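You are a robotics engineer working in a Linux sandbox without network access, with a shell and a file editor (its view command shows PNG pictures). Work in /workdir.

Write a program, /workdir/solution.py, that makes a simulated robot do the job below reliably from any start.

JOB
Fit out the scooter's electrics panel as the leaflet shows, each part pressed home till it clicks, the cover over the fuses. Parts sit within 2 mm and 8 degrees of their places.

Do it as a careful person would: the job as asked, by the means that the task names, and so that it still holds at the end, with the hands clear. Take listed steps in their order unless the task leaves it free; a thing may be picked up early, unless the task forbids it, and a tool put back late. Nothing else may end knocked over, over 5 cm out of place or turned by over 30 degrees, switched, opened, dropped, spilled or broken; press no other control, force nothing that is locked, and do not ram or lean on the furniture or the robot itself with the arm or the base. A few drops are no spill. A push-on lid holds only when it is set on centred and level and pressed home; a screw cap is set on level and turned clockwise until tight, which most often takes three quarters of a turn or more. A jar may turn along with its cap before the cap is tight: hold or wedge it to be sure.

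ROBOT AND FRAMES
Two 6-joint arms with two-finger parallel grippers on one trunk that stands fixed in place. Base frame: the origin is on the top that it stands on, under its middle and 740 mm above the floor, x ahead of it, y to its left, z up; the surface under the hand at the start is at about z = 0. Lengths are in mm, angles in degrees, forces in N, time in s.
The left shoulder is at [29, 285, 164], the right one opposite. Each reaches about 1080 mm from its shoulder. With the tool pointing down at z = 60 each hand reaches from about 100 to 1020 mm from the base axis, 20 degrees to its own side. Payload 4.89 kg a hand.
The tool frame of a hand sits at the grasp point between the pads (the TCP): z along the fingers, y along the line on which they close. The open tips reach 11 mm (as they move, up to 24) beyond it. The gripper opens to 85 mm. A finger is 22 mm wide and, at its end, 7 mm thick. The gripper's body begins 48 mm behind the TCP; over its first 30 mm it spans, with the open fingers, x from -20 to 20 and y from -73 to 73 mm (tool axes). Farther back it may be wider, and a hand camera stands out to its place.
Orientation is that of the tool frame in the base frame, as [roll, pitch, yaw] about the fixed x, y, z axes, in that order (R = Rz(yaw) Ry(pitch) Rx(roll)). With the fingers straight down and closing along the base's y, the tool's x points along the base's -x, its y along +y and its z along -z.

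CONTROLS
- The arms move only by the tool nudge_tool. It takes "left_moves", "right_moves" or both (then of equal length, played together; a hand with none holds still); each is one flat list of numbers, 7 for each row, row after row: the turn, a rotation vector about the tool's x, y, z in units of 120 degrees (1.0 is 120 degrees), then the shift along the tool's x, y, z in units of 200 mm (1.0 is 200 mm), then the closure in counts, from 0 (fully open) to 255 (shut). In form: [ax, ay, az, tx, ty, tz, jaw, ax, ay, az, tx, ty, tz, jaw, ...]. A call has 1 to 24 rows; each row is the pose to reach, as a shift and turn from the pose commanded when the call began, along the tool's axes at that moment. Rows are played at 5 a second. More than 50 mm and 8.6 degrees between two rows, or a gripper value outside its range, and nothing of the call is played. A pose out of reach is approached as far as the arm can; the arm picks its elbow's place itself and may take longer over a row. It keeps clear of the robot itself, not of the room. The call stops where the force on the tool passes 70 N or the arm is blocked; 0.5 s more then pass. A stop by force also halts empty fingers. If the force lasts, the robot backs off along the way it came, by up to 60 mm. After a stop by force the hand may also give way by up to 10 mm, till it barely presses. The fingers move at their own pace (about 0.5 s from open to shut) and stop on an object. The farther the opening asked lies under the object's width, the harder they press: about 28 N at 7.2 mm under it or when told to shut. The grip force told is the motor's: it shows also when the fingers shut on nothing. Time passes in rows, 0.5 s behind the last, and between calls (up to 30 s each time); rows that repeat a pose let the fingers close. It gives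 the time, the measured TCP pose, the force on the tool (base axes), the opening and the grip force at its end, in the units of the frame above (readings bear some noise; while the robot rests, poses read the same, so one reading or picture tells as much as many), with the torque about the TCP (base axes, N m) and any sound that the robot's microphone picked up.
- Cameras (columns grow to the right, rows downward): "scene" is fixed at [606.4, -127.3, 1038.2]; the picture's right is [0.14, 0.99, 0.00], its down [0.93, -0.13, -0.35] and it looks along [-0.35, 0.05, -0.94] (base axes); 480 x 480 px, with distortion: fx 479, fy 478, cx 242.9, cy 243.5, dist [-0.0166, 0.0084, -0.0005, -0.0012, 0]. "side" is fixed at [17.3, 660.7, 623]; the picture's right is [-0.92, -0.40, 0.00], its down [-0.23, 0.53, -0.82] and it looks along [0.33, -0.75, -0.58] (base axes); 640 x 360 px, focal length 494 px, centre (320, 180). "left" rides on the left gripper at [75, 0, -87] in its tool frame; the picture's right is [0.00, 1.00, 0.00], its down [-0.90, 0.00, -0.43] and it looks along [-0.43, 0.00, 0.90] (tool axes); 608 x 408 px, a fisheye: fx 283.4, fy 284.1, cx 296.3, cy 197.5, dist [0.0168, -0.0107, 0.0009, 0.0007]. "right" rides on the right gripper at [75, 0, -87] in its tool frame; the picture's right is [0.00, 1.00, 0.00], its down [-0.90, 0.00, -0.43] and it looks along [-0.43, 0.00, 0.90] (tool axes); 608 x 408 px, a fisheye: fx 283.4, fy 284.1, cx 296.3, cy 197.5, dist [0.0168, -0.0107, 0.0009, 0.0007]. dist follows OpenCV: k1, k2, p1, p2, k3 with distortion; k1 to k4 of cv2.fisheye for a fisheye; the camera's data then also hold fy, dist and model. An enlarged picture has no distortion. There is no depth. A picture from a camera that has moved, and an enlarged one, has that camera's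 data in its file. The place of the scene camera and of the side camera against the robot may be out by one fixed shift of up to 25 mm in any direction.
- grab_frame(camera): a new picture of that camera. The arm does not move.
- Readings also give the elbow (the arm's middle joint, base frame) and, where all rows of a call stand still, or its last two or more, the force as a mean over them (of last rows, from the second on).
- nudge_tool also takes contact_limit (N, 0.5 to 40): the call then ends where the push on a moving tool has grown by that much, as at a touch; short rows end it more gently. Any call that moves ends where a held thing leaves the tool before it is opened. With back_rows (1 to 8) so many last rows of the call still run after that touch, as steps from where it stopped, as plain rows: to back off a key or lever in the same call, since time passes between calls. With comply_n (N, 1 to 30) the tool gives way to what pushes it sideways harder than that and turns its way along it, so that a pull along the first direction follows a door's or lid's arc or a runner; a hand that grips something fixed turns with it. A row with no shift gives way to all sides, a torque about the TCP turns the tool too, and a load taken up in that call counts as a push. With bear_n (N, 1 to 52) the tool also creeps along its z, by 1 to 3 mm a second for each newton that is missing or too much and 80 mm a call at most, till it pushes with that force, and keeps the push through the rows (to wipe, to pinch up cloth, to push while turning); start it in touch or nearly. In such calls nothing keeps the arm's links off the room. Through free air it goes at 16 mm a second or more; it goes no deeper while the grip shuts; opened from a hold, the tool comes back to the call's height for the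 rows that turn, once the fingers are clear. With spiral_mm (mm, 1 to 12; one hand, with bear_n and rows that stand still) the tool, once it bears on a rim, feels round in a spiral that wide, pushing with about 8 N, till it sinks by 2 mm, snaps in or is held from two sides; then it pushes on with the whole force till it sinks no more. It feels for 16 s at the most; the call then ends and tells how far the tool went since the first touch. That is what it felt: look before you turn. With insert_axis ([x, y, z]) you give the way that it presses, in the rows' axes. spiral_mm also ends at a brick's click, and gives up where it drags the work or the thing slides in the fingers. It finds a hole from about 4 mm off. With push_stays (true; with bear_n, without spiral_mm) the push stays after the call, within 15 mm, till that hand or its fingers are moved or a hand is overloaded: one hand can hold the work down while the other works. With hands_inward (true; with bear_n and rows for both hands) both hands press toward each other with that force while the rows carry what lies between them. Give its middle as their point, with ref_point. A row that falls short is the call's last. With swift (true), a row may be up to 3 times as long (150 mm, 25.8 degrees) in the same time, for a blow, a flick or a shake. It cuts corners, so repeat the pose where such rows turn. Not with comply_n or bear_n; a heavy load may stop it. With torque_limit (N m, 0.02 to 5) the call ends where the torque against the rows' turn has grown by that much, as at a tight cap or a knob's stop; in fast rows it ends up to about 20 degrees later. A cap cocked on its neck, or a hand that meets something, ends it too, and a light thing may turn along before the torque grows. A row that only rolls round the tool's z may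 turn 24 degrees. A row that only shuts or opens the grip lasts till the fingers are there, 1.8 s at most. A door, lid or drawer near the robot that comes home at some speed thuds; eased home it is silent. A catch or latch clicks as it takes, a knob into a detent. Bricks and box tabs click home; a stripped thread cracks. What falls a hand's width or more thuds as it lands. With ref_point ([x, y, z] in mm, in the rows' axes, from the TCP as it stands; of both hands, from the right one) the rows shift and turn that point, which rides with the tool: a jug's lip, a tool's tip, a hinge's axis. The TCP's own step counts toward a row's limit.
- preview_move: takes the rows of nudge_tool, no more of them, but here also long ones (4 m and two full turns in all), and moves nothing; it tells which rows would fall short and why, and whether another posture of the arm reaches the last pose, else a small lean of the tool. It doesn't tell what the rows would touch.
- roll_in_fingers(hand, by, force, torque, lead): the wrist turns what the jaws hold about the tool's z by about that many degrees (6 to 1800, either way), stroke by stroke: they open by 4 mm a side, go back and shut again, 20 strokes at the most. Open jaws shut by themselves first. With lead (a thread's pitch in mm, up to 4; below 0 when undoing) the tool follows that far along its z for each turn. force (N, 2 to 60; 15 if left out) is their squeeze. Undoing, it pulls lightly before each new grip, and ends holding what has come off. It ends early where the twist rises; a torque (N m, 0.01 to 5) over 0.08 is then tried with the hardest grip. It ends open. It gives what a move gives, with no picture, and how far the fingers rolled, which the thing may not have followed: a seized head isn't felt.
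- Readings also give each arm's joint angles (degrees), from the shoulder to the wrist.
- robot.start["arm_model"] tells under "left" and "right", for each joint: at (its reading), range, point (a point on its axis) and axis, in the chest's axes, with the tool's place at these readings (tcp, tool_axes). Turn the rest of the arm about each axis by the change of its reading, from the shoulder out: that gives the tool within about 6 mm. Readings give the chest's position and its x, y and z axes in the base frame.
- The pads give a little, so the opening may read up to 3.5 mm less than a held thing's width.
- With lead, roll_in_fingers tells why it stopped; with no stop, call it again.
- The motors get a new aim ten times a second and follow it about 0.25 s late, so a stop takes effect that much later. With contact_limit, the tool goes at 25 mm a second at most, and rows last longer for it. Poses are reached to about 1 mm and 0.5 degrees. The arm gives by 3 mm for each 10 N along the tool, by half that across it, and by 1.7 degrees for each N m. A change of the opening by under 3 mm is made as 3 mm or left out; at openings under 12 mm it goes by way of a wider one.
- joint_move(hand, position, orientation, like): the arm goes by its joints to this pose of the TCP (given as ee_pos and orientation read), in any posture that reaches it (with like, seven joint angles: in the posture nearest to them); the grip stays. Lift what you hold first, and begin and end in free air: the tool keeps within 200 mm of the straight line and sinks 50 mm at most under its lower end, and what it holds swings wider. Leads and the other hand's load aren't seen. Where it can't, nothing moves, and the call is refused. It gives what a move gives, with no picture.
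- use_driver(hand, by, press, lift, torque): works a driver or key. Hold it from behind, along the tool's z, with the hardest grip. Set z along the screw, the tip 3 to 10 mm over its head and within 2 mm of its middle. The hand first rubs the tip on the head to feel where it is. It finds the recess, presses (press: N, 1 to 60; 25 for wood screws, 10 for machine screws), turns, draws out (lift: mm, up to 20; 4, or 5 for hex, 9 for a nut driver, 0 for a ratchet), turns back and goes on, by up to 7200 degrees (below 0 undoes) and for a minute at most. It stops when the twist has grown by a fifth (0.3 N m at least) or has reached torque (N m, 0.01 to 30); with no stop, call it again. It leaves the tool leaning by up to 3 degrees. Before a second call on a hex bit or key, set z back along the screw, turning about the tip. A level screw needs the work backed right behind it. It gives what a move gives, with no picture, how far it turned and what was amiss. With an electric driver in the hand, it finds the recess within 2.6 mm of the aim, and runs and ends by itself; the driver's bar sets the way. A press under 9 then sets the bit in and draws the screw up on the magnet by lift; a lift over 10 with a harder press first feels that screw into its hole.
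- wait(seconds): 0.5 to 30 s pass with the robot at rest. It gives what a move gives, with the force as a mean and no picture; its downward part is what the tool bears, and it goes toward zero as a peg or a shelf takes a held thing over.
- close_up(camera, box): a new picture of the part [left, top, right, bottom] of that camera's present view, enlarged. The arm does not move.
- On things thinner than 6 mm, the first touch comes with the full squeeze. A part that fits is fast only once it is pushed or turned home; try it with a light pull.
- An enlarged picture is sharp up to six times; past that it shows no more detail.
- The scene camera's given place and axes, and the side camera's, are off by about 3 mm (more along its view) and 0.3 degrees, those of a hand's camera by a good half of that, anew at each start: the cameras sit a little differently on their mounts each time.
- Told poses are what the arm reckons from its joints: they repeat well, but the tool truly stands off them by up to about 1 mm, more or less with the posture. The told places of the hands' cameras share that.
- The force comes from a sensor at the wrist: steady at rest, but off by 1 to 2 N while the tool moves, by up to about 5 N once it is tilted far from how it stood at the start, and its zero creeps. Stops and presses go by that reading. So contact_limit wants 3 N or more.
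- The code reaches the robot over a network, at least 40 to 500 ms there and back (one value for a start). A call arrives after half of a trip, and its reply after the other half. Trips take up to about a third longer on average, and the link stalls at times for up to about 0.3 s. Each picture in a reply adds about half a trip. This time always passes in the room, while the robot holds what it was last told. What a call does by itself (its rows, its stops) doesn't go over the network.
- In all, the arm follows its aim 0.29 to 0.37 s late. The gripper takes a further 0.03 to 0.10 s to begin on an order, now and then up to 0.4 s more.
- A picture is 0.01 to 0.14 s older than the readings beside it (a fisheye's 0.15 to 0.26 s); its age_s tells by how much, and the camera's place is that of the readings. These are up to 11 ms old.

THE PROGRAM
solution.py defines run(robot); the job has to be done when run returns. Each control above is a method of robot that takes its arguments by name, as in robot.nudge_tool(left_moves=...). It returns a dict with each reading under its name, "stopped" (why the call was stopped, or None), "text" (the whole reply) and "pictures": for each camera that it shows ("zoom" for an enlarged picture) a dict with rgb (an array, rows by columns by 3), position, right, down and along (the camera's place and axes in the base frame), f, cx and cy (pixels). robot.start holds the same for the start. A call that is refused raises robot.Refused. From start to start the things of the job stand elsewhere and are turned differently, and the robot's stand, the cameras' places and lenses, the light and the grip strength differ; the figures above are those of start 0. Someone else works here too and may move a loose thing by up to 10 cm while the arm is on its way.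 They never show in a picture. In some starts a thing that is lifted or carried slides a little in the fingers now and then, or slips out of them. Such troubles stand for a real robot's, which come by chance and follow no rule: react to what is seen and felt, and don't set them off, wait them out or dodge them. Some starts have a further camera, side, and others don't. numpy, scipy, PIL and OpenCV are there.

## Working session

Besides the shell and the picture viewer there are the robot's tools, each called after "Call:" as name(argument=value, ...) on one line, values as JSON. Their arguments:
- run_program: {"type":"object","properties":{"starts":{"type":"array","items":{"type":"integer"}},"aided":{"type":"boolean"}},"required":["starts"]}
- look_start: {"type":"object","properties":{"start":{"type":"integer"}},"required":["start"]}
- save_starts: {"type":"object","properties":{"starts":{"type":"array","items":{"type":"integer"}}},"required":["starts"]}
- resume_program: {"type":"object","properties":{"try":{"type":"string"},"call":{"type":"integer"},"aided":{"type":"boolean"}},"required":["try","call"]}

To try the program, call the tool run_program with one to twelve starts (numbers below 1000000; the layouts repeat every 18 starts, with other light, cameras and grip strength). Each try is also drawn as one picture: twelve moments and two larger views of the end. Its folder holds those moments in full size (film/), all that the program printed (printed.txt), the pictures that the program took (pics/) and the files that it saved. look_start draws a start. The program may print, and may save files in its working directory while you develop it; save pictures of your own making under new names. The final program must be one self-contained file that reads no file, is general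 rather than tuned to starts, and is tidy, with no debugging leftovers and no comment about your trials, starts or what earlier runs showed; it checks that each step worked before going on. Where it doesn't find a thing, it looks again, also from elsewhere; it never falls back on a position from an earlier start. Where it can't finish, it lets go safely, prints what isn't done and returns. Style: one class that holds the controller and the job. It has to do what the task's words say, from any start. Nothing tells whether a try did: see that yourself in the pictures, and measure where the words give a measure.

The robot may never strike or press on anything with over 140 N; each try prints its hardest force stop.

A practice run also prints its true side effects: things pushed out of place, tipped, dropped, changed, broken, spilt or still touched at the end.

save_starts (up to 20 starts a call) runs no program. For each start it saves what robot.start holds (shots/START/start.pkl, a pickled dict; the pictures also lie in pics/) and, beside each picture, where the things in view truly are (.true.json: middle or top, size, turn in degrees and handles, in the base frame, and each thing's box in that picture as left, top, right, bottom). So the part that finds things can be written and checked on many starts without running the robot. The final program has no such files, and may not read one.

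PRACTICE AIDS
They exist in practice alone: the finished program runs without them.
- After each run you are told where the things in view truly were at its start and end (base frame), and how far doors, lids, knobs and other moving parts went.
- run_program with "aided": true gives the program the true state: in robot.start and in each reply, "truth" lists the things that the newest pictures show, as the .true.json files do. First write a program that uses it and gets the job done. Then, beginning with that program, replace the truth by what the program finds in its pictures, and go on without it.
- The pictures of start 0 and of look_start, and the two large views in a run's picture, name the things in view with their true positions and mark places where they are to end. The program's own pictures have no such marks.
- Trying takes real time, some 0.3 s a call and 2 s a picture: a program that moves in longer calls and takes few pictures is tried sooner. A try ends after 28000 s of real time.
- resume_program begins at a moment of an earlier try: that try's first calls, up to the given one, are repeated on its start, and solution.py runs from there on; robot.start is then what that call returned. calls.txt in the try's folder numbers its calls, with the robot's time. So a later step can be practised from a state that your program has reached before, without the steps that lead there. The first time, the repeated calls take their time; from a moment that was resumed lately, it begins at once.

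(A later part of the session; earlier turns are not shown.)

View /workdir/v/a.png

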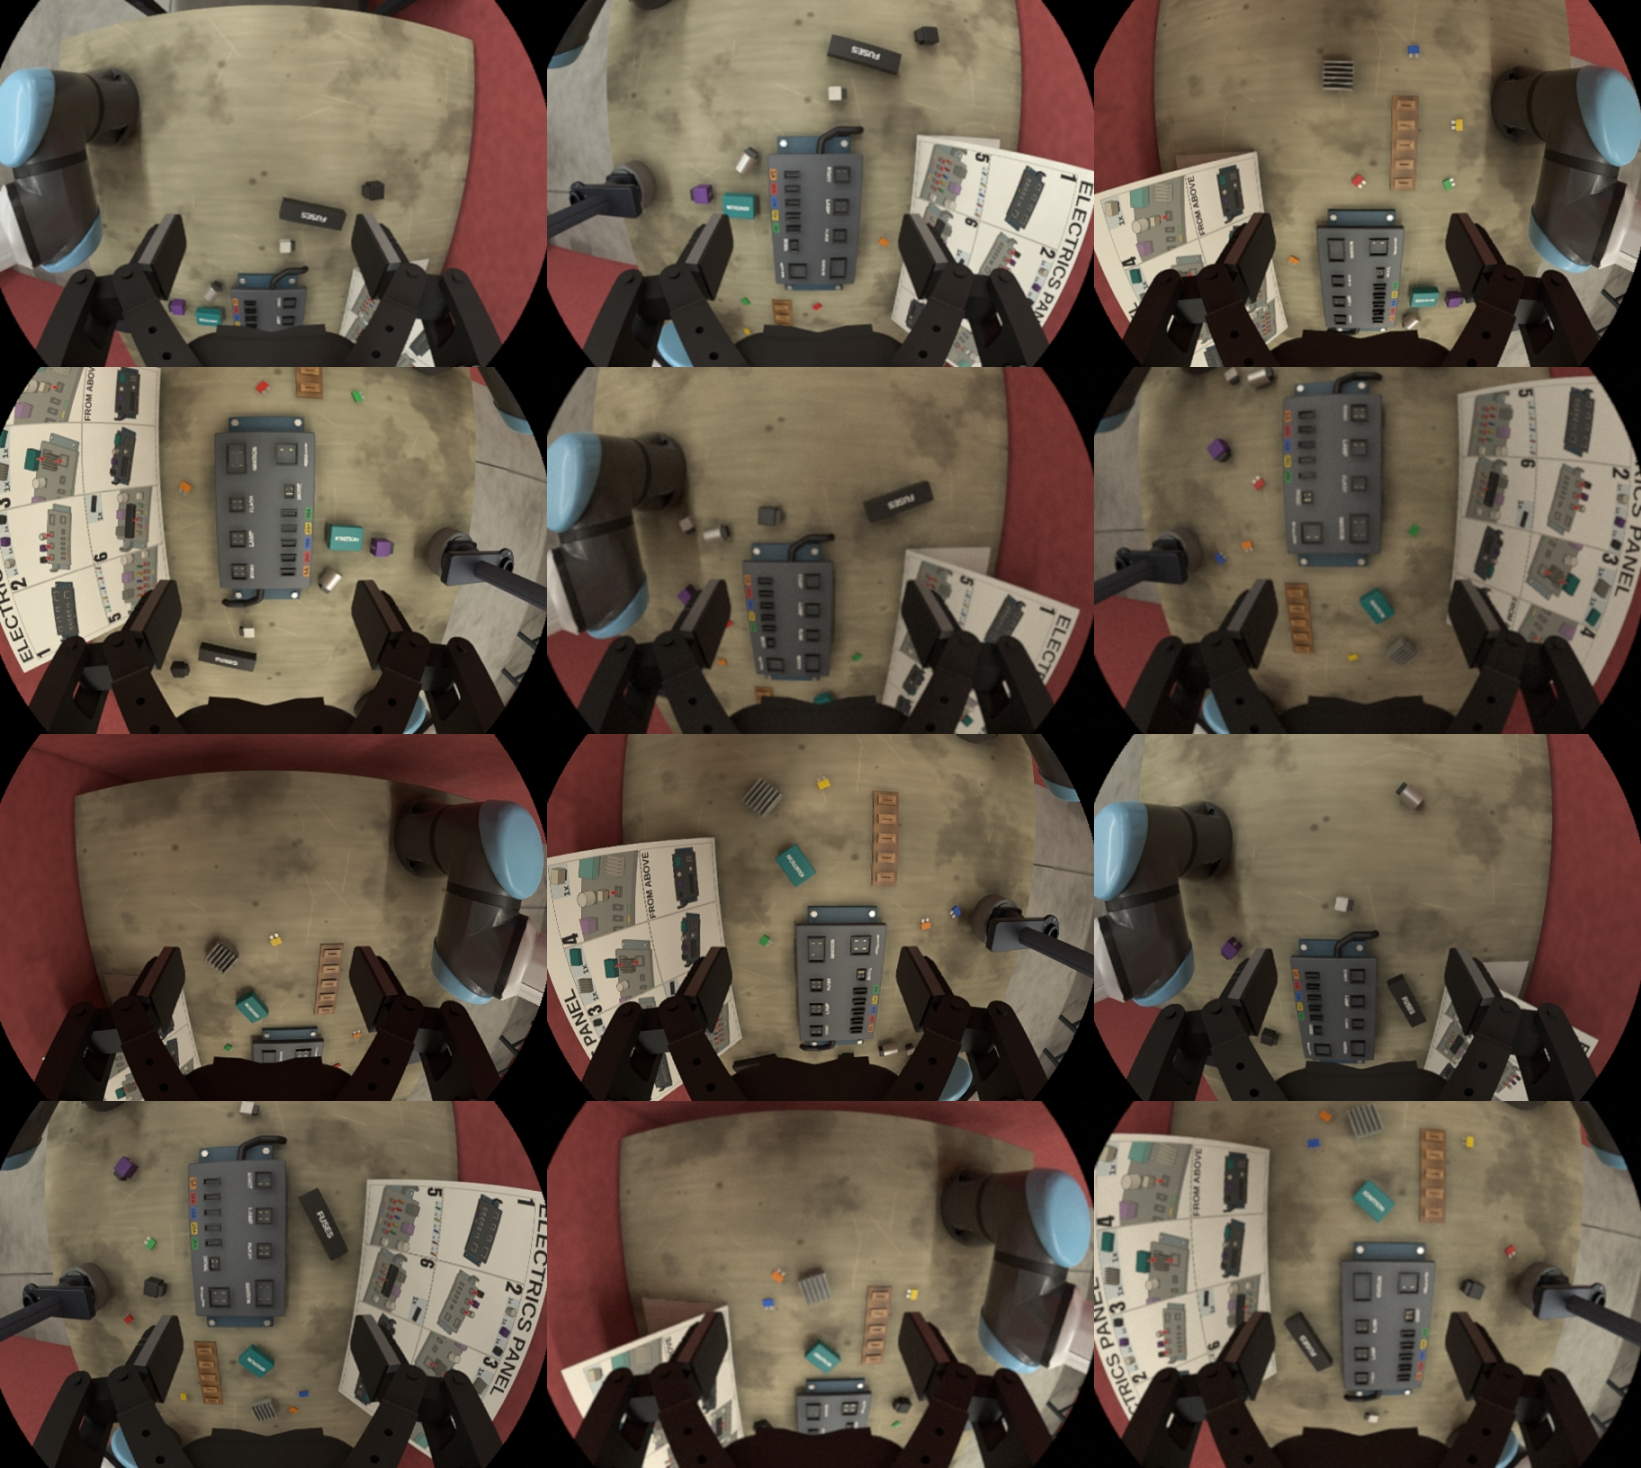

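View /workdir/v/b.png

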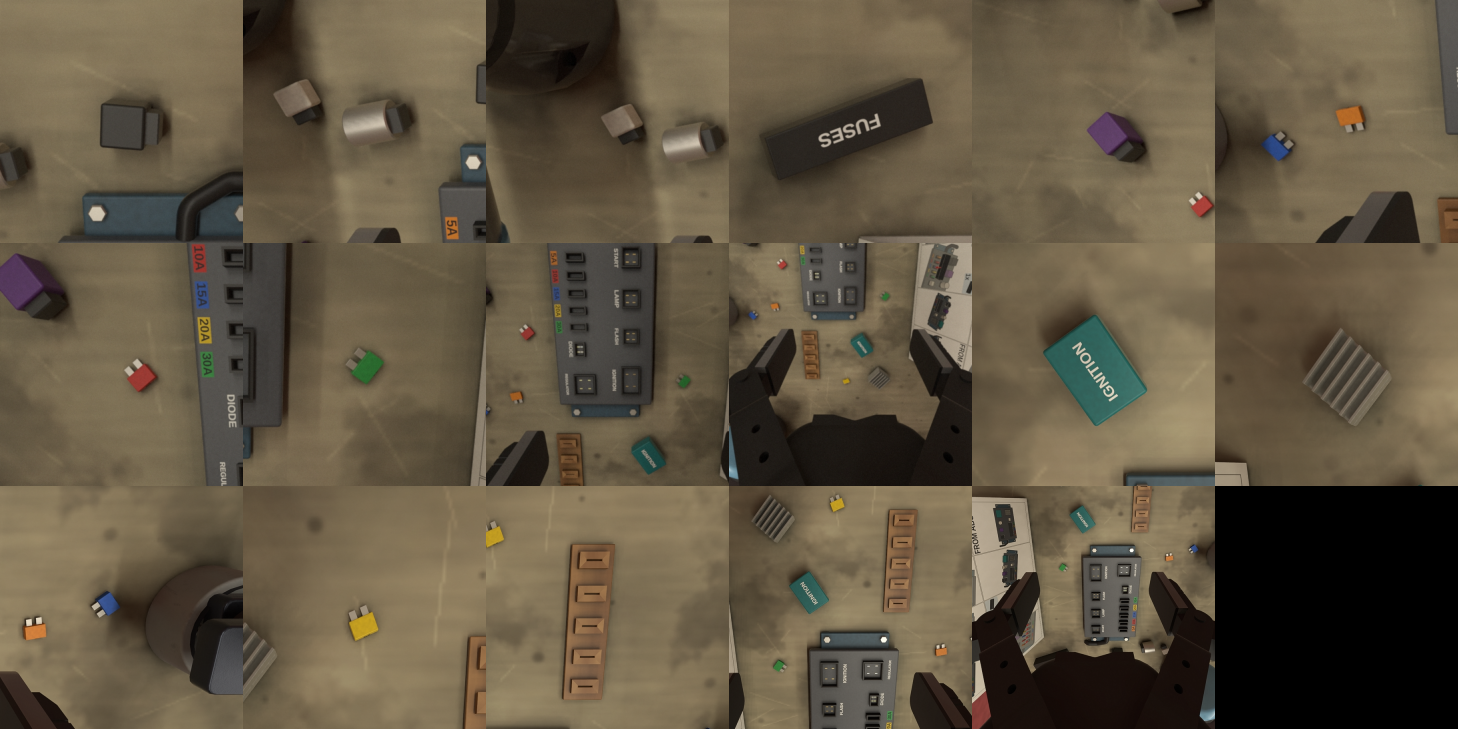

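Call:
run_program(starts=[2,7,8,9,10,11,12,13,14,15,16,17], aided=true)

```text
start 2: the program ran to its end; ended at 35 s after 31 calls; force stops 0; side effects: none; picture: runs/007_start2/film.png
truly, at the start (base frame, mm): starter relay middle [504.0, 233.0, 14.0], turned -5.0 degrees; lamp relay middle [438.0, 449.0, 14.0], turned 92.0 degrees; flasher relay middle [222.0, 332.0, 15.0], turned -135.0 degrees; ignition unit middle [500.0, 79.0, 15.0], turned 159.0 degrees; voltage regulator middle [416.0, -105.0, 16.0], turned -87.0 degrees; diode pack middle [443.0, 345.0, 8.0], turned 102.0 degrees; orange fuse middle [474.0, -230.0, 3.0], turned -42.0 degrees; red fuse middle [418.0, -215.0, 3.0], turned 92.0 degrees; blue fuse middle [134.0, -99.0, 3.0], turned 116.0 degrees; yellow fuse middle [204.0, -13.0, 3.0], turned -4.0 degrees; green fuse middle [518.0, 14.0, 3.0], turned -112.0 degrees; fuse cover middle [543.0, 377.0, 12.0], turned 178.0 degrees; leaflet middle [663.0, 110.0, 133.0], turned -94.0 degrees; fuse block middle [290.0, -140.0, 6.0], turned -90.0 degrees
truly, at the end (base frame, mm): starter relay middle [504.0, 233.0, 14.0], turned -5.0 degrees; lamp relay middle [438.0, 449.0, 14.0], turned 92.0 degrees; flasher relay middle [222.0, 332.0, 15.0], turned -135.0 degrees; ignition unit middle [500.0, 79.0, 15.0], turned 159.0 degrees; voltage regulator middle [416.0, -105.0, 16.0], turned -87.0 degrees; diode pack middle [443.0, 345.0, 8.0], turned 102.0 degrees; orange fuse middle [474.0, -230.0, 3.0], turned -42.0 degrees; red fuse middle [418.0, -215.0, 3.0], turned 92.0 degrees; blue fuse middle [134.0, -99.0, 3.0], turned 116.0 degrees; yellow fuse middle [204.0, -13.0, 3.0], turned -4.0 degrees; green fuse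 middle [518.0, 14.0, 3.0], turned -112.0 degrees; fuse cover middle [543.0, 377.0, 12.0], turned 178.0 degrees
 t 11.9 [359.9, 341.7, 321.8] [-179.9, -10.2, 90.1] F [0.5, -0.4, 0.4] T [0.07, 0.08, 0.03] open 85.3 0.0 stop None
 t 16.2 [359.0, 71.2, 321.9] [179.9, -10.0, 89.7] F [-0.2, -0.2, -1.3] T [0.08, -0.02, 0.0] open 85.3 0.0 stop None
 t 25.6 [359.4, -341.4, 321.6] [179.7, -10.1, -89.9] F [0.9, 0.1, 0.7] T [0.03, 0.11, -0.06] open 85.3 0.1 stop None
 t 28.6 [359.9, -70.9, 321.4] [-179.7, -10.0, -90.0] F [0.3, -0.2, 1.2] T [0.06, 0.04, -0.01] open 85.3 0.0 stop None
65.87743973731995

start 7: the program ran to its end; ended at 28 s after 31 calls; force stops 0; side effects: none; picture: runs/007_start7/film.png
truly, at the start (base frame, mm): starter relay middle [462.0, 247.0, 14.0], turned 18.0 degrees; lamp relay middle [453.0, 411.0, 14.0], turned -120.0 degrees; flasher relay middle [158.0, 42.0, 15.0], turned 62.0 degrees; ignition unit middle [376.0, -209.0, 15.0], turned -6.0 degrees; voltage regulator middle [493.0, -240.0, 16.0], turned 12.0 degrees; diode pack middle [225.0, 295.0, 8.0], turned -65.0 degrees; orange fuse middle [287.0, -205.0, 3.0], turned 5.0 degrees; red fuse middle [284.0, -259.0, 3.0], turned 93.0 degrees; blue fuse middle [208.0, -148.0, 5.0], turned 74.0 degrees; yellow fuse middle [441.0, -156.0, 3.0], turned 101.0 degrees; green fuse middle [343.0, -379.0, 3.0], turned -105.0 degrees; fuse cover middle [310.0, 231.0, 12.0], turned -169.0 degrees; leaflet middle [638.0, 53.0, 133.0], turned -94.0 degrees
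truly, at the end (base frame, mm): starter relay middle [462.0, 247.0, 14.0], turned 18.0 degrees; lamp relay middle [453.0, 411.0, 14.0], turned -120.0 degrees; flasher relay middle [158.0, 42.0, 15.0], turned 62.0 degrees; ignition unit middle [376.0, -209.0, 15.0], turned -6.0 degrees; voltage regulator middle [493.0, -240.0, 16.0], turned 12.0 degrees; diode pack middle [225.0, 295.0, 8.0], turned -65.0 degrees; orange fuse middle [287.0, -205.0, 3.0], turned 5.0 degrees; red fuse middle [284.0, -259.0, 3.0], turned 93.0 degrees; blue fuse middle [208.0, -148.0, 5.0], turned 74.0 degrees; yellow fuse middle [441.0, -156.0, 3.0], turned 101.0 degrees; green fuse middle [343.0, -379.0, 3.0], turned -105.0 degrees; fuse cover middle [310.0, 231.0, 12.0], turned -169.0 degrees
 t 10.6 [359.8, 341.7, 322.1] [-179.9, -10.1, 89.9] F [0.1, 0.7, -0.2] T [-0.08, 0.02, -0.01] open 85.2 0.0 stop None
 t 13.4 [360.1, 71.4, 321.0] [179.9, -10.2, 89.9] F [0.1, 0.4, 0.2] T [-0.07, 0.02, -0.03] open 85.2 0.1 stop None
 t 20.9 [359.9, -341.6, 321.5] [-179.9, -10.1, -90.1] F [0.4, 0.1, 0.5] T [0.01, 0.06, -0.03] open 85.2 0.1 stop None
 t 23.5 [359.4, -71.0, 321.5] [-180.0, -9.9, -89.9] F [0.1, 0.2, 0.1] T [-0.02, 0.01, -0.02] open 85.2 0.0 stop None
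68.09984350204468

start 8: the program ran to its end; ended at 34 s after 32 calls; force stops 0; side effects: none; picture: runs/007_start8/film.png
truly, at the start (base frame, mm): starter relay middle [106.0, -3.0, 14.0], turned -74.0 degrees; lamp relay middle [199.0, 14.0, 14.0], turned 144.0 degrees; flasher relay middle [640.0, 171.0, 15.0], turned 79.0 degrees; ignition unit middle [345.0, -278.0, 15.0], turned -144.0 degrees; voltage regulator middle [434.0, -227.0, 16.0], turned -97.0 degrees; diode pack middle [480.0, 219.0, 8.0], turned -95.0 degrees; orange fuse middle [428.0, -296.0, 3.0], turned -134.0 degrees; red fuse middle [360.0, -357.0, 3.0], turned -169.0 degrees; blue fuse middle [170.0, -70.0, 3.0], turned 69.0 degrees; yellow fuse middle [443.0, -76.0, 3.0], turned -16.0 degrees; green fuse middle [141.0, -274.0, 3.0], turned -23.0 degrees; fuse cover middle [111.0, 137.0, 12.0], turned 129.0 degrees; leaflet middle [602.0, -109.0, 133.0], turned -96.0 degrees; fuse block middle [240.0, -290.0, 6.0], turned -90.0 degrees
truly, at the end (base frame, mm): starter relay middle [106.0, -3.0, 14.0], turned -74.0 degrees; lamp relay middle [199.0, 14.0, 14.0], turned 144.0 degrees; flasher relay middle [640.0, 171.0, 15.0], turned 79.0 degrees; ignition unit middle [345.0, -278.0, 15.0], turned -144.0 degrees; voltage regulator middle [434.0, -227.0, 16.0], turned -97.0 degrees; diode pack middle [480.0, 219.0, 8.0], turned -95.0 degrees; orange fuse middle [428.0, -296.0, 3.0], turned -134.0 degrees; red fuse middle [360.0, -357.0, 3.0], turned -169.0 degrees; blue fuse middle [170.0, -70.0, 3.0], turned 69.0 degrees; yellow fuse middle [443.0, -76.0, 3.0], turned -16.0 degrees; green fuse middle [141.0, -274.0, 3.0], turned -23.0 degrees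; fuse cover middle [111.0, 137.0, 12.0], turned 129.0 degrees; fuse block middle [240.0, -290.0, 6.0], turned -90.0 degrees
 t 12.4 [360.7, 341.3, 321.2] [180.0, -10.3, 90.2] F [0.3, 0.1, -0.4] T [0.0, 0.07, 0.02] open 85.2 0.0 stop None
 t 15.3 [358.4, 70.9, 321.9] [179.8, -9.9, 90.0] F [0.8, -0.1, -0.2] T [0.02, 0.14, 0.03] open 85.2 0.2 stop None
 t 24.6 [359.2, -341.7, 321.4] [179.7, -10.1, -89.9] F [1.2, -1.3, 0.0] T [0.21, 0.18, -0.05] open 85.2 0.1 stop None
 t 28.9 [360.3, -71.5, 321.5] [180.0, -10.0, -90.0] F [1.4, -0.8, 0.1] T [0.12, 0.21, -0.06] open 85.2 0.1 stop None
67.27857279777527

start 9: the program ran to its end; ended at 36 s after 31 calls; force stops 0; side effects: none; picture: runs/007_start9/film.png
truly, at the start (base frame, mm): starter relay middle [211.0, 59.0, 14.0], turned -96.0 degrees; lamp relay middle [259.0, 301.0, 14.0], turned 8.0 degrees; flasher relay middle [153.0, 354.0, 15.0], turned -89.0 degrees; ignition unit middle [309.0, -174.0, 15.0], turned 173.0 degrees; voltage regulator middle [186.0, 144.0, 16.0], turned 91.0 degrees; diode pack middle [134.0, 80.0, 8.0], turned 165.0 degrees; orange fuse middle [421.0, -308.0, 3.0], turned -26.0 degrees; red fuse middle [84.0, -196.0, 3.0], turned -166.0 degrees; blue fuse middle [252.0, -350.0, 3.0], turned -109.0 degrees; yellow fuse middle [176.0, -140.0, 3.0], turned -84.0 degrees; green fuse middle [291.0, -316.0, 3.0], turned 86.0 degrees; fuse cover middle [386.0, 358.0, 12.0], turned -18.0 degrees; leaflet middle [549.0, 65.0, 133.0], turned -85.0 degrees
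truly, at the end (base frame, mm): starter relay middle [211.0, 59.0, 14.0], turned -96.0 degrees; lamp relay middle [259.0, 301.0, 14.0], turned 8.0 degrees; flasher relay middle [153.0, 354.0, 15.0], turned -89.0 degrees; ignition unit middle [309.0, -174.0, 15.0], turned 173.0 degrees; voltage regulator middle [186.0, 144.0, 16.0], turned 91.0 degrees; diode pack middle [134.0, 80.0, 8.0], turned 165.0 degrees; orange fuse middle [421.0, -308.0, 3.0], turned -26.0 degrees; red fuse middle [84.0, -196.0, 3.0], turned -166.0 degrees; blue fuse middle [252.0, -350.0, 3.0], turned -109.0 degrees; yellow fuse middle [176.0, -140.0, 3.0], turned -84.0 degrees; green fuse middle [291.0, -316.0, 3.0], turned 86.0 degrees; fuse cover middle [386.0, 358.0, 12.0], turned -18.0 degrees; fuse block middle [240.0, -190.0, 6.0], turned -90.0 degrees
 t 12.2 [360.1, 341.9, 321.4] [179.9, -9.8, 90.1] F [-0.1, 0.6, -0.9] T [-0.04, 0.0, 0.0] open 85.1 0.2 stop None
 t 16.3 [359.2, 71.6, 320.7] [-179.8, -10.1, 89.9] F [-0.2, 0.0, 0.6] T [0.0, -0.05, -0.01] open 85.1 0.1 stop None
 t 25.8 [359.8, -340.9, 322.0] [179.9, -10.2, -89.9] F [-0.3, 0.0, -0.1] T [-0.02, -0.03, -0.01] open 85.1 0.1 stop None
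 t 30.0 [360.2, -70.9, 322.3] [-179.7, -9.8, -90.1] F [-0.7, 0.1, 0.4] T [-0.03, -0.1, 0.02] open 85.1 0.0 stop None
68.97699046134949

start 10: the program ran to its end; ended at 40 s after 31 calls; force stops 0; side effects: none; picture: runs/007_start10/film.png
truly, at the start (base frame, mm): starter relay middle [496.0, 156.0, 14.0], turned -28.0 degrees; lamp relay middle [467.0, 273.0, 14.0], turned -51.0 degrees; flasher relay middle [183.0, -78.0, 15.0], turned 116.0 degrees; ignition unit middle [491.0, -95.0, 15.0], turned 119.0 degrees; voltage regulator middle [490.0, -203.0, 16.0], turned -20.0 degrees; diode pack middle [127.0, 245.0, 8.0], turned 155.0 degrees; orange fuse middle [137.0, -220.0, 3.0], turned -8.0 degrees; red fuse middle [237.0, -105.0, 3.0], turned -117.0 degrees; blue fuse middle [378.0, -227.0, 3.0], turned 19.0 degrees; yellow fuse middle [219.0, -258.0, 3.0], turned -128.0 degrees; green fuse middle [232.0, 23.0, 3.0], turned -33.0 degrees; fuse cover middle [340.0, 317.0, 12.0], turned -112.0 degrees; leaflet middle [662.0, 38.0, 133.0], turned -89.0 degrees; fuse block middle [290.0, -240.0, 6.0], turned -90.0 degrees
truly, at the end (base frame, mm): starter relay middle [496.0, 156.0, 14.0], turned -28.0 degrees; lamp relay middle [467.0, 273.0, 14.0], turned -51.0 degrees; flasher relay middle [183.0, -78.0, 15.0], turned 116.0 degrees; ignition unit middle [491.0, -95.0, 15.0], turned 119.0 degrees; voltage regulator middle [490.0, -203.0, 16.0], turned -20.0 degrees; diode pack middle [127.0, 245.0, 8.0], turned 155.0 degrees; orange fuse middle [137.0, -220.0, 3.0], turned -8.0 degrees; red fuse middle [237.0, -105.0, 3.0], turned -117.0 degrees; blue fuse middle [378.0, -227.0, 3.0], turned 19.0 degrees; yellow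 fuse middle [219.0, -258.0, 3.0], turned -128.0 degrees; green fuse middle [232.0, 23.0, 3.0], turned -33.0 degrees; fuse cover middle [340.0, 317.0, 12.0], turned -112.0 degrees; fuse block middle [290.0, -240.0, 6.0], turned -90.0 degrees
 t 12.7 [359.5, 341.9, 321.4] [-179.8, -9.9, 89.8] F [0.5, 0.9, -0.1] T [-0.13, 0.07, 0.02] open 85.2 0.0 stop None
 t 16.9 [359.7, 71.3, 321.1] [179.9, -9.9, 89.9] F [0.6, 0.8, -0.7] T [-0.12, 0.09, -0.01] open 85.2 0.0 stop None
 t 27.6 [359.5, -341.1, 321.6] [179.8, -10.1, -89.8] F [-0.1, 0.1, -0.8] T [-0.05, -0.01, 0.0] open 85.2 0.0 stop None
 t 30.9 [360.1, -71.6, 321.7] [-179.6, -10.0, -90.0] F [0.1, 0.2, -0.1] T [-0.04, 0.01, 0.01] open 85.2 0.0 stop None
72.99074220657349

start 11: the program ran to its end; ended at 29 s after 31 calls; force stops 0; side effects: none; picture: runs/007_start11/film.png
truly, at the start (base frame, mm): starter relay middle [309.0, 316.0, 14.0], turned 128.0 degrees; lamp relay middle [293.0, 423.0, 14.0], turned 3.0 degrees; flasher relay middle [160.0, 206.0, 15.0], turned -112.0 degrees; ignition unit middle [99.0, 37.0, 15.0], turned 51.0 degrees; voltage regulator middle [276.0, -399.0, 16.0], turned 13.0 degrees; diode pack middle [409.0, 114.0, 8.0], turned -157.0 degrees; orange fuse middle [268.0, -342.0, 3.0], turned 36.0 degrees; red fuse middle [164.0, 111.0, 3.0], turned 176.0 degrees; blue fuse middle [449.0, -187.0, 3.0], turned 127.0 degrees; yellow fuse middle [310.0, -132.0, 3.0], turned 34.0 degrees; green fuse middle [176.0, -118.0, 3.0], turned -8.0 degrees; fuse cover middle [446.0, 358.0, 12.0], turned 81.0 degrees; leaflet middle [604.0, 205.0, 133.0], turned -90.0 degrees; fuse block middle [240.0, -190.0, 6.0], turned -90.0 degrees
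truly, at the end (base frame, mm): starter relay middle [309.0, 316.0, 14.0], turned 128.0 degrees; lamp relay middle [293.0, 423.0, 14.0], turned 3.0 degrees; flasher relay middle [160.0, 206.0, 15.0], turned -112.0 degrees; ignition unit middle [99.0, 37.0, 15.0], turned 51.0 degrees; voltage regulator middle [276.0, -399.0, 16.0], turned 13.0 degrees; diode pack middle [409.0, 114.0, 8.0], turned -157.0 degrees; orange fuse middle [268.0, -342.0, 3.0], turned 36.0 degrees; red fuse middle [164.0, 111.0, 3.0], turned 176.0 degrees; blue fuse middle [449.0, -187.0, 3.0], turned 127.0 degrees; yellow fuse middle [310.0, -132.0, 3.0], turned 34.0 degrees; green fuse middle [176.0, -118.0, 3.0], turned -8.0 degrees; fuse cover middle [446.0, 358.0, 12.0], turned 81.0 degrees; leaflet middle [604.0, 205.0, 133.0], turned -90.0 degrees; fuse block middle [240.0, -190.0, 6.0], turned -90.0 degrees
 t 10.8 [359.8, 341.6, 320.7] [-179.7, -10.0, 90.0] F [0.2, 0.1, -0.1] T [0.0, 0.03, 0.0] open 85.0 0.0 stop None
 t 13.8 [359.7, 71.9, 322.4] [179.7, -10.0, 90.2] F [0.2, 0.2, -0.4] T [-0.02, 0.05, 0.0] open 85.0 0.1 stop None
 t 21.9 [360.3, -341.5, 321.7] [-179.8, -10.1, -90.0] F [0.3, -0.3, -0.1] T [0.05, 0.04, 0.0] open 85.0 0.1 stop None
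 t 24.8 [360.0, -71.7, 321.1] [179.7, -10.2, -90.0] F [0.1, -0.8, 0.3] T [0.13, 0.02, 0.0] open 85.0 0.1 stop None
66.69055223464966

start 12: the program ran to its end; ended at 31 s after 31 calls; force stops 0; side effects: none; picture: runs/007_start12/film.png
truly, at the start (base frame, mm): starter relay middle [185.0, 222.0, 14.0], turned 95.0 degrees; lamp relay middle [269.0, 214.0, 14.0], turned 162.0 degrees; flasher relay middle [233.0, -55.0, 15.0], turned -84.0 degrees; ignition unit middle [487.0, -97.0, 15.0], turned 7.0 degrees; voltage regulator middle [454.0, -176.0, 16.0], turned -60.0 degrees; diode pack middle [318.0, 316.0, 8.0], turned -34.0 degrees; orange fuse middle [341.0, -192.0, 3.0], turned -24.0 degrees; red fuse middle [215.0, 104.0, 3.0], turned -14.0 degrees; blue fuse middle [492.0, 72.0, 3.0], turned 21.0 degrees; yellow fuse middle [203.0, 41.0, 3.0], turned -21.0 degrees; green fuse middle [191.0, -326.0, 3.0], turned -159.0 degrees; fuse cover middle [589.0, 387.0, 12.0], turned 89.0 degrees; leaflet middle [641.0, 67.0, 133.0], turned -91.0 degrees
truly, at the end (base frame, mm): starter relay middle [185.0, 222.0, 14.0], turned 95.0 degrees; lamp relay middle [269.0, 214.0, 14.0], turned 162.0 degrees; flasher relay middle [233.0, -55.0, 15.0], turned -84.0 degrees; ignition unit middle [487.0, -97.0, 15.0], turned 7.0 degrees; voltage regulator middle [454.0, -176.0, 16.0], turned -60.0 degrees; diode pack middle [318.0, 316.0, 8.0], turned -34.0 degrees; orange fuse middle [341.0, -192.0, 3.0], turned -24.0 degrees; red fuse middle [215.0, 104.0, 3.0], turned -14.0 degrees; blue fuse middle [492.0, 72.0, 3.0], turned 21.0 degrees; yellow fuse middle [203.0, 41.0, 3.0], turned -21.0 degrees; green fuse middle [191.0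, -326.0, 3.0], turned -159.0 degrees; fuse cover middle [589.0, 387.0, 12.0], turned 89.0 degrees; fuse block middle [290.0, -240.0, 6.0], turned -90.0 degrees
 t 11.2 [360.2, 341.5, 321.1] [179.9, -10.1, 90.1] F [0.4, -0.1, -0.6] T [0.04, 0.07, -0.03] open 85.3 0.0 stop None
 t 14.3 [359.5, 70.6, 321.7] [-180.0, -10.0, 89.9] F [-1.0, 0.1, -0.1] T [0.01, -0.14, -0.07] open 85.3 0.1 stop None
 t 23.1 [360.1, -341.2, 321.2] [-179.9, -10.0, -90.1] F [0.1, -0.7, 0.8] T [0.11, -0.02, 0.0] open 85.3 0.0 stop None
 t 26.0 [359.6, -70.8, 321.4] [-180.0, -10.1, -90.1] F [-0.2, -0.7, 1.4] T [0.13, -0.05, 0.01] open 85.3 0.0 stop None
61.045352935791016

start 13: the program ran to its end; ended at 43 s after 31 calls; force stops 0; side effects: none; picture: runs/007_start13/film.png
truly, at the start (base frame, mm): starter relay middle [356.0, 271.0, 14.0], turned -139.0 degrees; lamp relay middle [218.0, 94.0, 14.0], turned 89.0 degrees; flasher relay middle [420.0, 68.0, 15.0], turned 127.0 degrees; ignition unit middle [497.0, -244.0, 15.0], turned 165.0 degrees; voltage regulator middle [346.0, -150.0, 16.0], turned 49.0 degrees; diode pack middle [275.0, 337.0, 8.0], turned 77.0 degrees; orange fuse middle [136.0, -23.0, 3.0], turned 1.0 degrees; red fuse middle [194.0, -55.0, 3.0], turned -177.0 degrees; blue fuse middle [164.0, -141.0, 3.0], turned -83.0 degrees; yellow fuse middle [180.0, -235.0, 3.0], turned 132.0 degrees; green fuse middle [431.0, -345.0, 3.0], turned -100.0 degrees; fuse cover middle [60.0, 119.0, 12.0], turned -14.0 degrees; leaflet middle [588.0, 55.0, 133.0], turned -91.0 degrees
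truly, at the end (base frame, mm): starter relay middle [356.0, 271.0, 14.0], turned -139.0 degrees; lamp relay middle [218.0, 94.0, 14.0], turned 89.0 degrees; flasher relay middle [420.0, 68.0, 15.0], turned 127.0 degrees; ignition unit middle [497.0, -244.0, 15.0], turned 165.0 degrees; voltage regulator middle [346.0, -150.0, 16.0], turned 49.0 degrees; diode pack middle [275.0, 337.0, 8.0], turned 77.0 degrees; orange fuse middle [136.0, -23.0, 3.0], turned 1.0 degrees; red fuse middle [194.0, -55.0, 3.0], turned -177.0 degrees; blue fuse middle [164.0, -141.0, 3.0], turned -83.0 degrees; yellow fuse middle [180.0, -235.0, 3.0], turned 132.0 degrees; green fuse middle [431.0, -345.0, 3.0], turned -100.0 degrees; fuse cover middle [60.0, 119.0, 12.0], turned -14.0 degrees; fuse block middle [240.0, -240.0, 6.0], turned -90.0 degrees
 t 11.8 [360.5, 341.4, 321.4] [-179.9, -9.9, 89.9] F [-0.7, 1.4, -0.1] T [-0.21, -0.09, 0.0] open 85.1 0.0 stop None
 t 16.7 [359.8, 71.4, 319.9] [-180.0, -9.9, 89.9] F [-1.3, 1.3, 0.2] T [-0.2, -0.18, -0.03] open 85.1 0.1 stop None
 t 28.3 [359.6, -341.7, 321.5] [-179.9, -9.9, -89.9] F [0.1, -0.8, -0.3] T [0.12, -0.02, -0.03] open 85.1 0.0 stop None
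 t 32.5 [361.1, -70.9, 320.5] [179.7, -10.0, -90.0] F [-0.2, -0.5, -0.5] T [0.05, -0.05, -0.02] open 85.1 0.0 stop None
76.79023790359497

start 14: the program ran to its end; ended at 31 s after 31 calls; force stops 0; side effects: none; picture: runs/007_start14/film.png
truly, at the start (base frame, mm): starter relay middle [221.0, 32.0, 14.0], turned 132.0 degrees; lamp relay middle [458.0, 78.0, 14.0], turned 145.0 degrees; flasher relay middle [252.0, 95.0, 15.0], turned -107.0 degrees; ignition unit middle [183.0, -359.0, 15.0], turned 125.0 degrees; voltage regulator middle [383.0, -335.0, 16.0], turned -89.0 degrees; diode pack middle [166.0, 317.0, 8.0], turned 124.0 degrees; orange fuse middle [481.0, -194.0, 3.0], turned 9.0 degrees; red fuse middle [448.0, -334.0, 3.0], turned -130.0 degrees; blue fuse middle [498.0, -33.0, 3.0], turned -171.0 degrees; yellow fuse middle [493.0, -145.0, 3.0], turned 41.0 degrees; green fuse middle [380.0, -233.0, 3.0], turned 92.0 degrees; fuse cover middle [350.0, 309.0, 12.0], turned 99.0 degrees; leaflet middle [659.0, 47.0, 133.0], turned -85.0 degrees; fuse block middle [290.0, -240.0, 6.0], turned -90.0 degrees
truly, at the end (base frame, mm): starter relay middle [221.0, 32.0, 14.0], turned 132.0 degrees; lamp relay middle [458.0, 78.0, 14.0], turned 145.0 degrees; flasher relay middle [252.0, 95.0, 15.0], turned -107.0 degrees; ignition unit middle [183.0, -359.0, 15.0], turned 125.0 degrees; voltage regulator middle [383.0, -335.0, 16.0], turned -89.0 degrees; diode pack middle [166.0, 317.0, 8.0], turned 124.0 degrees; orange fuse middle [481.0, -194.0, 3.0], turned 9.0 degrees; red fuse middle [448.0, -334.0, 3.0], turned -130.0 degrees; blue fuse middle [498.0, -33.0, 3.0], turned -171.0 degrees; yellow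 fuse middle [493.0, -145.0, 3.0], turned 41.0 degrees; green fuse middle [380.0, -233.0, 3.0], turned 92.0 degrees; fuse cover middle [350.0, 309.0, 12.0], turned 99.0 degrees; fuse block middle [290.0, -240.0, 6.0], turned -90.0 degrees
 t 11.4 [359.9, 341.6, 320.9] [-180.0, -10.0, 90.0] F [0.0, 0.9, 0.3] T [-0.12, 0.01, 0.0] open 85.1 0.0 stop None
 t 14.5 [359.9, 71.9, 321.2] [-179.8, -10.1, 90.1] F [-0.2, 0.6, 0.6] T [-0.08, -0.02, -0.02] open 85.1 0.0 stop None
 t 22.5 [359.8, -341.3, 321.9] [180.0, -9.8, -90.1] F [-0.1, 0.1, -0.3] T [-0.03, -0.04, 0.01] open 85.1 0.0 stop None
 t 25.7 [359.4, -71.5, 319.8] [-180.0, -10.4, -89.7] F [-0.3, 0.2, -0.7] T [-0.06, -0.05, 0.01] open 85.1 0.0 stop None
62.675780057907104

start 15: the program ran to its end; ended at 38 s after 31 calls; force stops 0; side effects: none; picture: runs/007_start15/film.png
truly, at the start (base frame, mm): starter relay middle [114.0, 268.0, 14.0], turned 32.0 degrees; lamp relay middle [215.0, 280.0, 14.0], turned 177.0 degrees; flasher relay middle [262.0, 45.0, 15.0], turned -30.0 degrees; ignition unit middle [426.0, -382.0, 15.0], turned 118.0 degrees; voltage regulator middle [349.0, -473.0, 16.0], turned -148.0 degrees; diode pack middle [511.0, 54.0, 8.0], turned -10.0 degrees; orange fuse middle [137.0, -237.0, 3.0], turned -2.0 degrees; red fuse middle [492.0, -179.0, 3.0], turned 147.0 degrees; blue fuse middle [247.0, -203.0, 3.0], turned -129.0 degrees; yellow fuse middle [448.0, -150.0, 3.0], turned 173.0 degrees; green fuse middle [479.0, -230.0, 3.0], turned -146.0 degrees; fuse cover middle [349.0, 171.0, 12.0], turned 145.0 degrees; leaflet middle [654.0, 38.0, 133.0], turned -88.0 degrees; fuse block middle [290.0, -340.0, 6.0], turned -90.0 degrees
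truly, at the end (base frame, mm): starter relay middle [114.0, 268.0, 14.0], turned 32.0 degrees; lamp relay middle [215.0, 280.0, 14.0], turned 177.0 degrees; flasher relay middle [262.0, 45.0, 15.0], turned -30.0 degrees; ignition unit middle [426.0, -382.0, 15.0], turned 118.0 degrees; voltage regulator middle [349.0, -473.0, 16.0], turned -148.0 degrees; diode pack middle [511.0, 54.0, 8.0], turned -10.0 degrees; orange fuse middle [137.0, -237.0, 3.0], turned -2.0 degrees; red fuse middle [492.0, -179.0, 3.0], turned 147.0 degrees; blue fuse middle [247.0, -203.0, 3.0], turned -129.0 degrees; yellow fuse middle [448.0, -150.0, 3.0], turned 173.0 degrees; green fuse middle [479.0, -230.0, 3.0], turned -146.0 degrees; fuse cover middle [349.0, 171.0, 12.0], turned 145.0 degrees; fuse block middle [290.0, -340.0, 6.0], turned -90.0 degrees
 t 12.1 [360.2, 341.9, 321.6] [179.9, -10.0, 90.0] F [0.3, 0.7, -0.3] T [-0.08, 0.04, 0.01] open 85.3 0.1 stop None
 t 16.0 [358.6, 71.0, 321.2] [-179.7, -9.9, 90.0] F [0.5, 1.2, 0.1] T [-0.16, 0.08, 0.02] open 85.3 0.0 stop None
 t 26.1 [360.2, -341.4, 321.6] [-180.0, -9.8, -90.0] F [0.1, -0.7, 0.5] T [0.11, 0.01, 0.0] open 85.3 0.0 stop None
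 t 30.5 [359.9, -71.4, 320.4] [-180.0, -10.1, -90.1] F [-0.2, -0.9, -0.1] T [0.13, -0.02, 0.01] open 85.3 0.1 stop None
73.89340043067932

start 16: the program ran to its end; ended at 40 s after 31 calls; force stops 0; side effects: none; picture: runs/007_start16/film.png
truly, at the start (base frame, mm): starter relay middle [196.0, 216.0, 14.0], turned 163.0 degrees; lamp relay middle [297.0, 393.0, 14.0], turned -124.0 degrees; flasher relay middle [399.0, 453.0, 15.0], turned -174.0 degrees; ignition unit middle [132.0, 8.0, 15.0], turned -165.0 degrees; voltage regulator middle [488.0, 22.0, 16.0], turned -73.0 degrees; diode pack middle [254.0, 206.0, 8.0], turned 2.0 degrees; orange fuse middle [506.0, -61.0, 3.0], turned -34.0 degrees; red fuse middle [369.0, -137.0, 3.0], turned -161.0 degrees; blue fuse middle [469.0, -290.0, 3.0], turned 72.0 degrees; yellow fuse middle [127.0, -121.0, 3.0], turned -129.0 degrees; green fuse middle [357.0, -210.0, 3.0], turned 15.0 degrees; fuse cover middle [621.0, 441.0, 12.0], turned 2.0 degrees; leaflet middle [647.0, 134.0, 133.0], turned -88.0 degrees; fuse block middle [290.0, -140.0, 6.0], turned -90.0 degrees
truly, at the end (base frame, mm): starter relay middle [196.0, 216.0, 14.0], turned 163.0 degrees; lamp relay middle [297.0, 393.0, 14.0], turned -124.0 degrees; flasher relay middle [399.0, 453.0, 15.0], turned -174.0 degrees; ignition unit middle [132.0, 8.0, 15.0], turned -165.0 degrees; voltage regulator middle [488.0, 22.0, 16.0], turned -73.0 degrees; diode pack middle [254.0, 206.0, 8.0], turned 2.0 degrees; orange fuse middle [506.0, -61.0, 3.0], turned -34.0 degrees; red fuse middle [369.0, -137.0, 3.0], turned -161.0 degrees; blue fuse middle [469.0, -290.0, 3.0], turned 72.0 degrees; yellow fuse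 middle [127.0, -121.0, 3.0], turned -129.0 degrees; green fuse middle [357.0, -210.0, 3.0], turned 15.0 degrees; fuse cover middle [621.0, 441.0, 12.0], turned 2.0 degrees
 t 12.4 [359.4, 342.0, 321.3] [-180.0, -9.9, 89.7] F [-0.6, -0.1, 0.1] T [0.03, -0.07, -0.01] open 85.1 0.1 stop None
 t 17.2 [359.9, 70.8, 320.9] [-179.8, -10.3, 90.1] F [-0.4, 0.3, 0.2] T [-0.03, -0.04, 0.0] open 85.1 0.1 stop None
 t 28.2 [360.3, -341.4, 321.2] [180.0, -10.0, -89.9] F [0.4, 0.2, 0.3] T [-0.01, 0.04, 0.01] open 85.1 0.0 stop None
 t 32.0 [359.5, -71.4, 321.5] [-180.0, -10.3, -90.0] F [-0.4, 0.0, 0.1] T [0.01, -0.08, 0.02] open 85.1 0.1 stop None
76.77023434638977

start 17: the program ran to its end; ended at 32 s after 31 calls; force stops 0; side effects: none; picture: runs/007_start17/film.png
truly, at the start (base frame, mm): starter relay middle [237.0, -34.0, 14.0], turned 174.0 degrees; lamp relay middle [366.0, 209.0, 14.0], turned -173.0 degrees; flasher relay middle [376.0, 266.0, 15.0], turned 17.0 degrees; ignition unit middle [402.0, -317.0, 15.0], turned -159.0 degrees; voltage regulator middle [105.0, -286.0, 16.0], turned 166.0 degrees; diode pack middle [452.0, 196.0, 8.0], turned -55.0 degrees; orange fuse middle [358.0, -408.0, 3.0], turned -116.0 degrees; red fuse middle [380.0, -258.0, 3.0], turned 129.0 degrees; blue fuse middle [423.0, -402.0, 3.0], turned -147.0 degrees; yellow fuse middle [198.0, -187.0, 3.0], turned -172.0 degrees; green fuse middle [189.0, -357.0, 3.0], turned -61.0 degrees; fuse cover middle [119.0, 197.0, 12.0], turned 88.0 degrees; leaflet middle [593.0, -85.0, 133.0], turned -97.0 degrees; fuse block middle [290.0, -340.0, 6.0], turned -90.0 degrees
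truly, at the end (base frame, mm): starter relay middle [237.0, -34.0, 14.0], turned 174.0 degrees; lamp relay middle [366.0, 209.0, 14.0], turned -173.0 degrees; flasher relay middle [376.0, 266.0, 15.0], turned 17.0 degrees; ignition unit middle [402.0, -317.0, 15.0], turned -159.0 degrees; voltage regulator middle [105.0, -286.0, 16.0], turned 166.0 degrees; diode pack middle [452.0, 196.0, 8.0], turned -55.0 degrees; orange fuse middle [358.0, -408.0, 3.0], turned -116.0 degrees; red fuse middle [380.0, -258.0, 3.0], turned 129.0 degrees; blue fuse middle [423.0, -402.0, 3.0], turned -147.0 degrees; yellow fuse middle [198.0, -187.0, 3.0], turned -172.0 degrees; green fuse middle [189.0, -357.0, 3.0], turned -61.0 degrees; fuse cover middle [119.0, 197.0, 12.0], turned 88.0 degrees; fuse block middle [290.0, -340.0, 6.0], turned -90.0 degrees
 t 11.7 [359.9, 341.6, 320.7] [-179.9, -9.9, 90.0] F [0.8, -0.2, -0.1] T [0.03, 0.13, 0.03] open 85.1 0.1 stop None
 t 14.8 [358.2, 70.8, 320.9] [-179.9, -10.4, 89.6] F [0.7, 0.0, -0.5] T [0.01, 0.11, 0.02] open 85.1 0.1 stop None
 t 23.3 [360.1, -341.6, 321.3] [-180.0, -10.0, -90.0] F [1.2, 0.2, 0.2] T [-0.01, 0.16, -0.03] open 85.1 0.1 stop None
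 t 27.5 [359.8, -70.6, 321.7] [-179.8, -9.9, -90.2] F [0.3, 0.1, 0.1] T [-0.02, 0.03, -0.01] open 85.1 0.0 stop None
68.58018779754639
```

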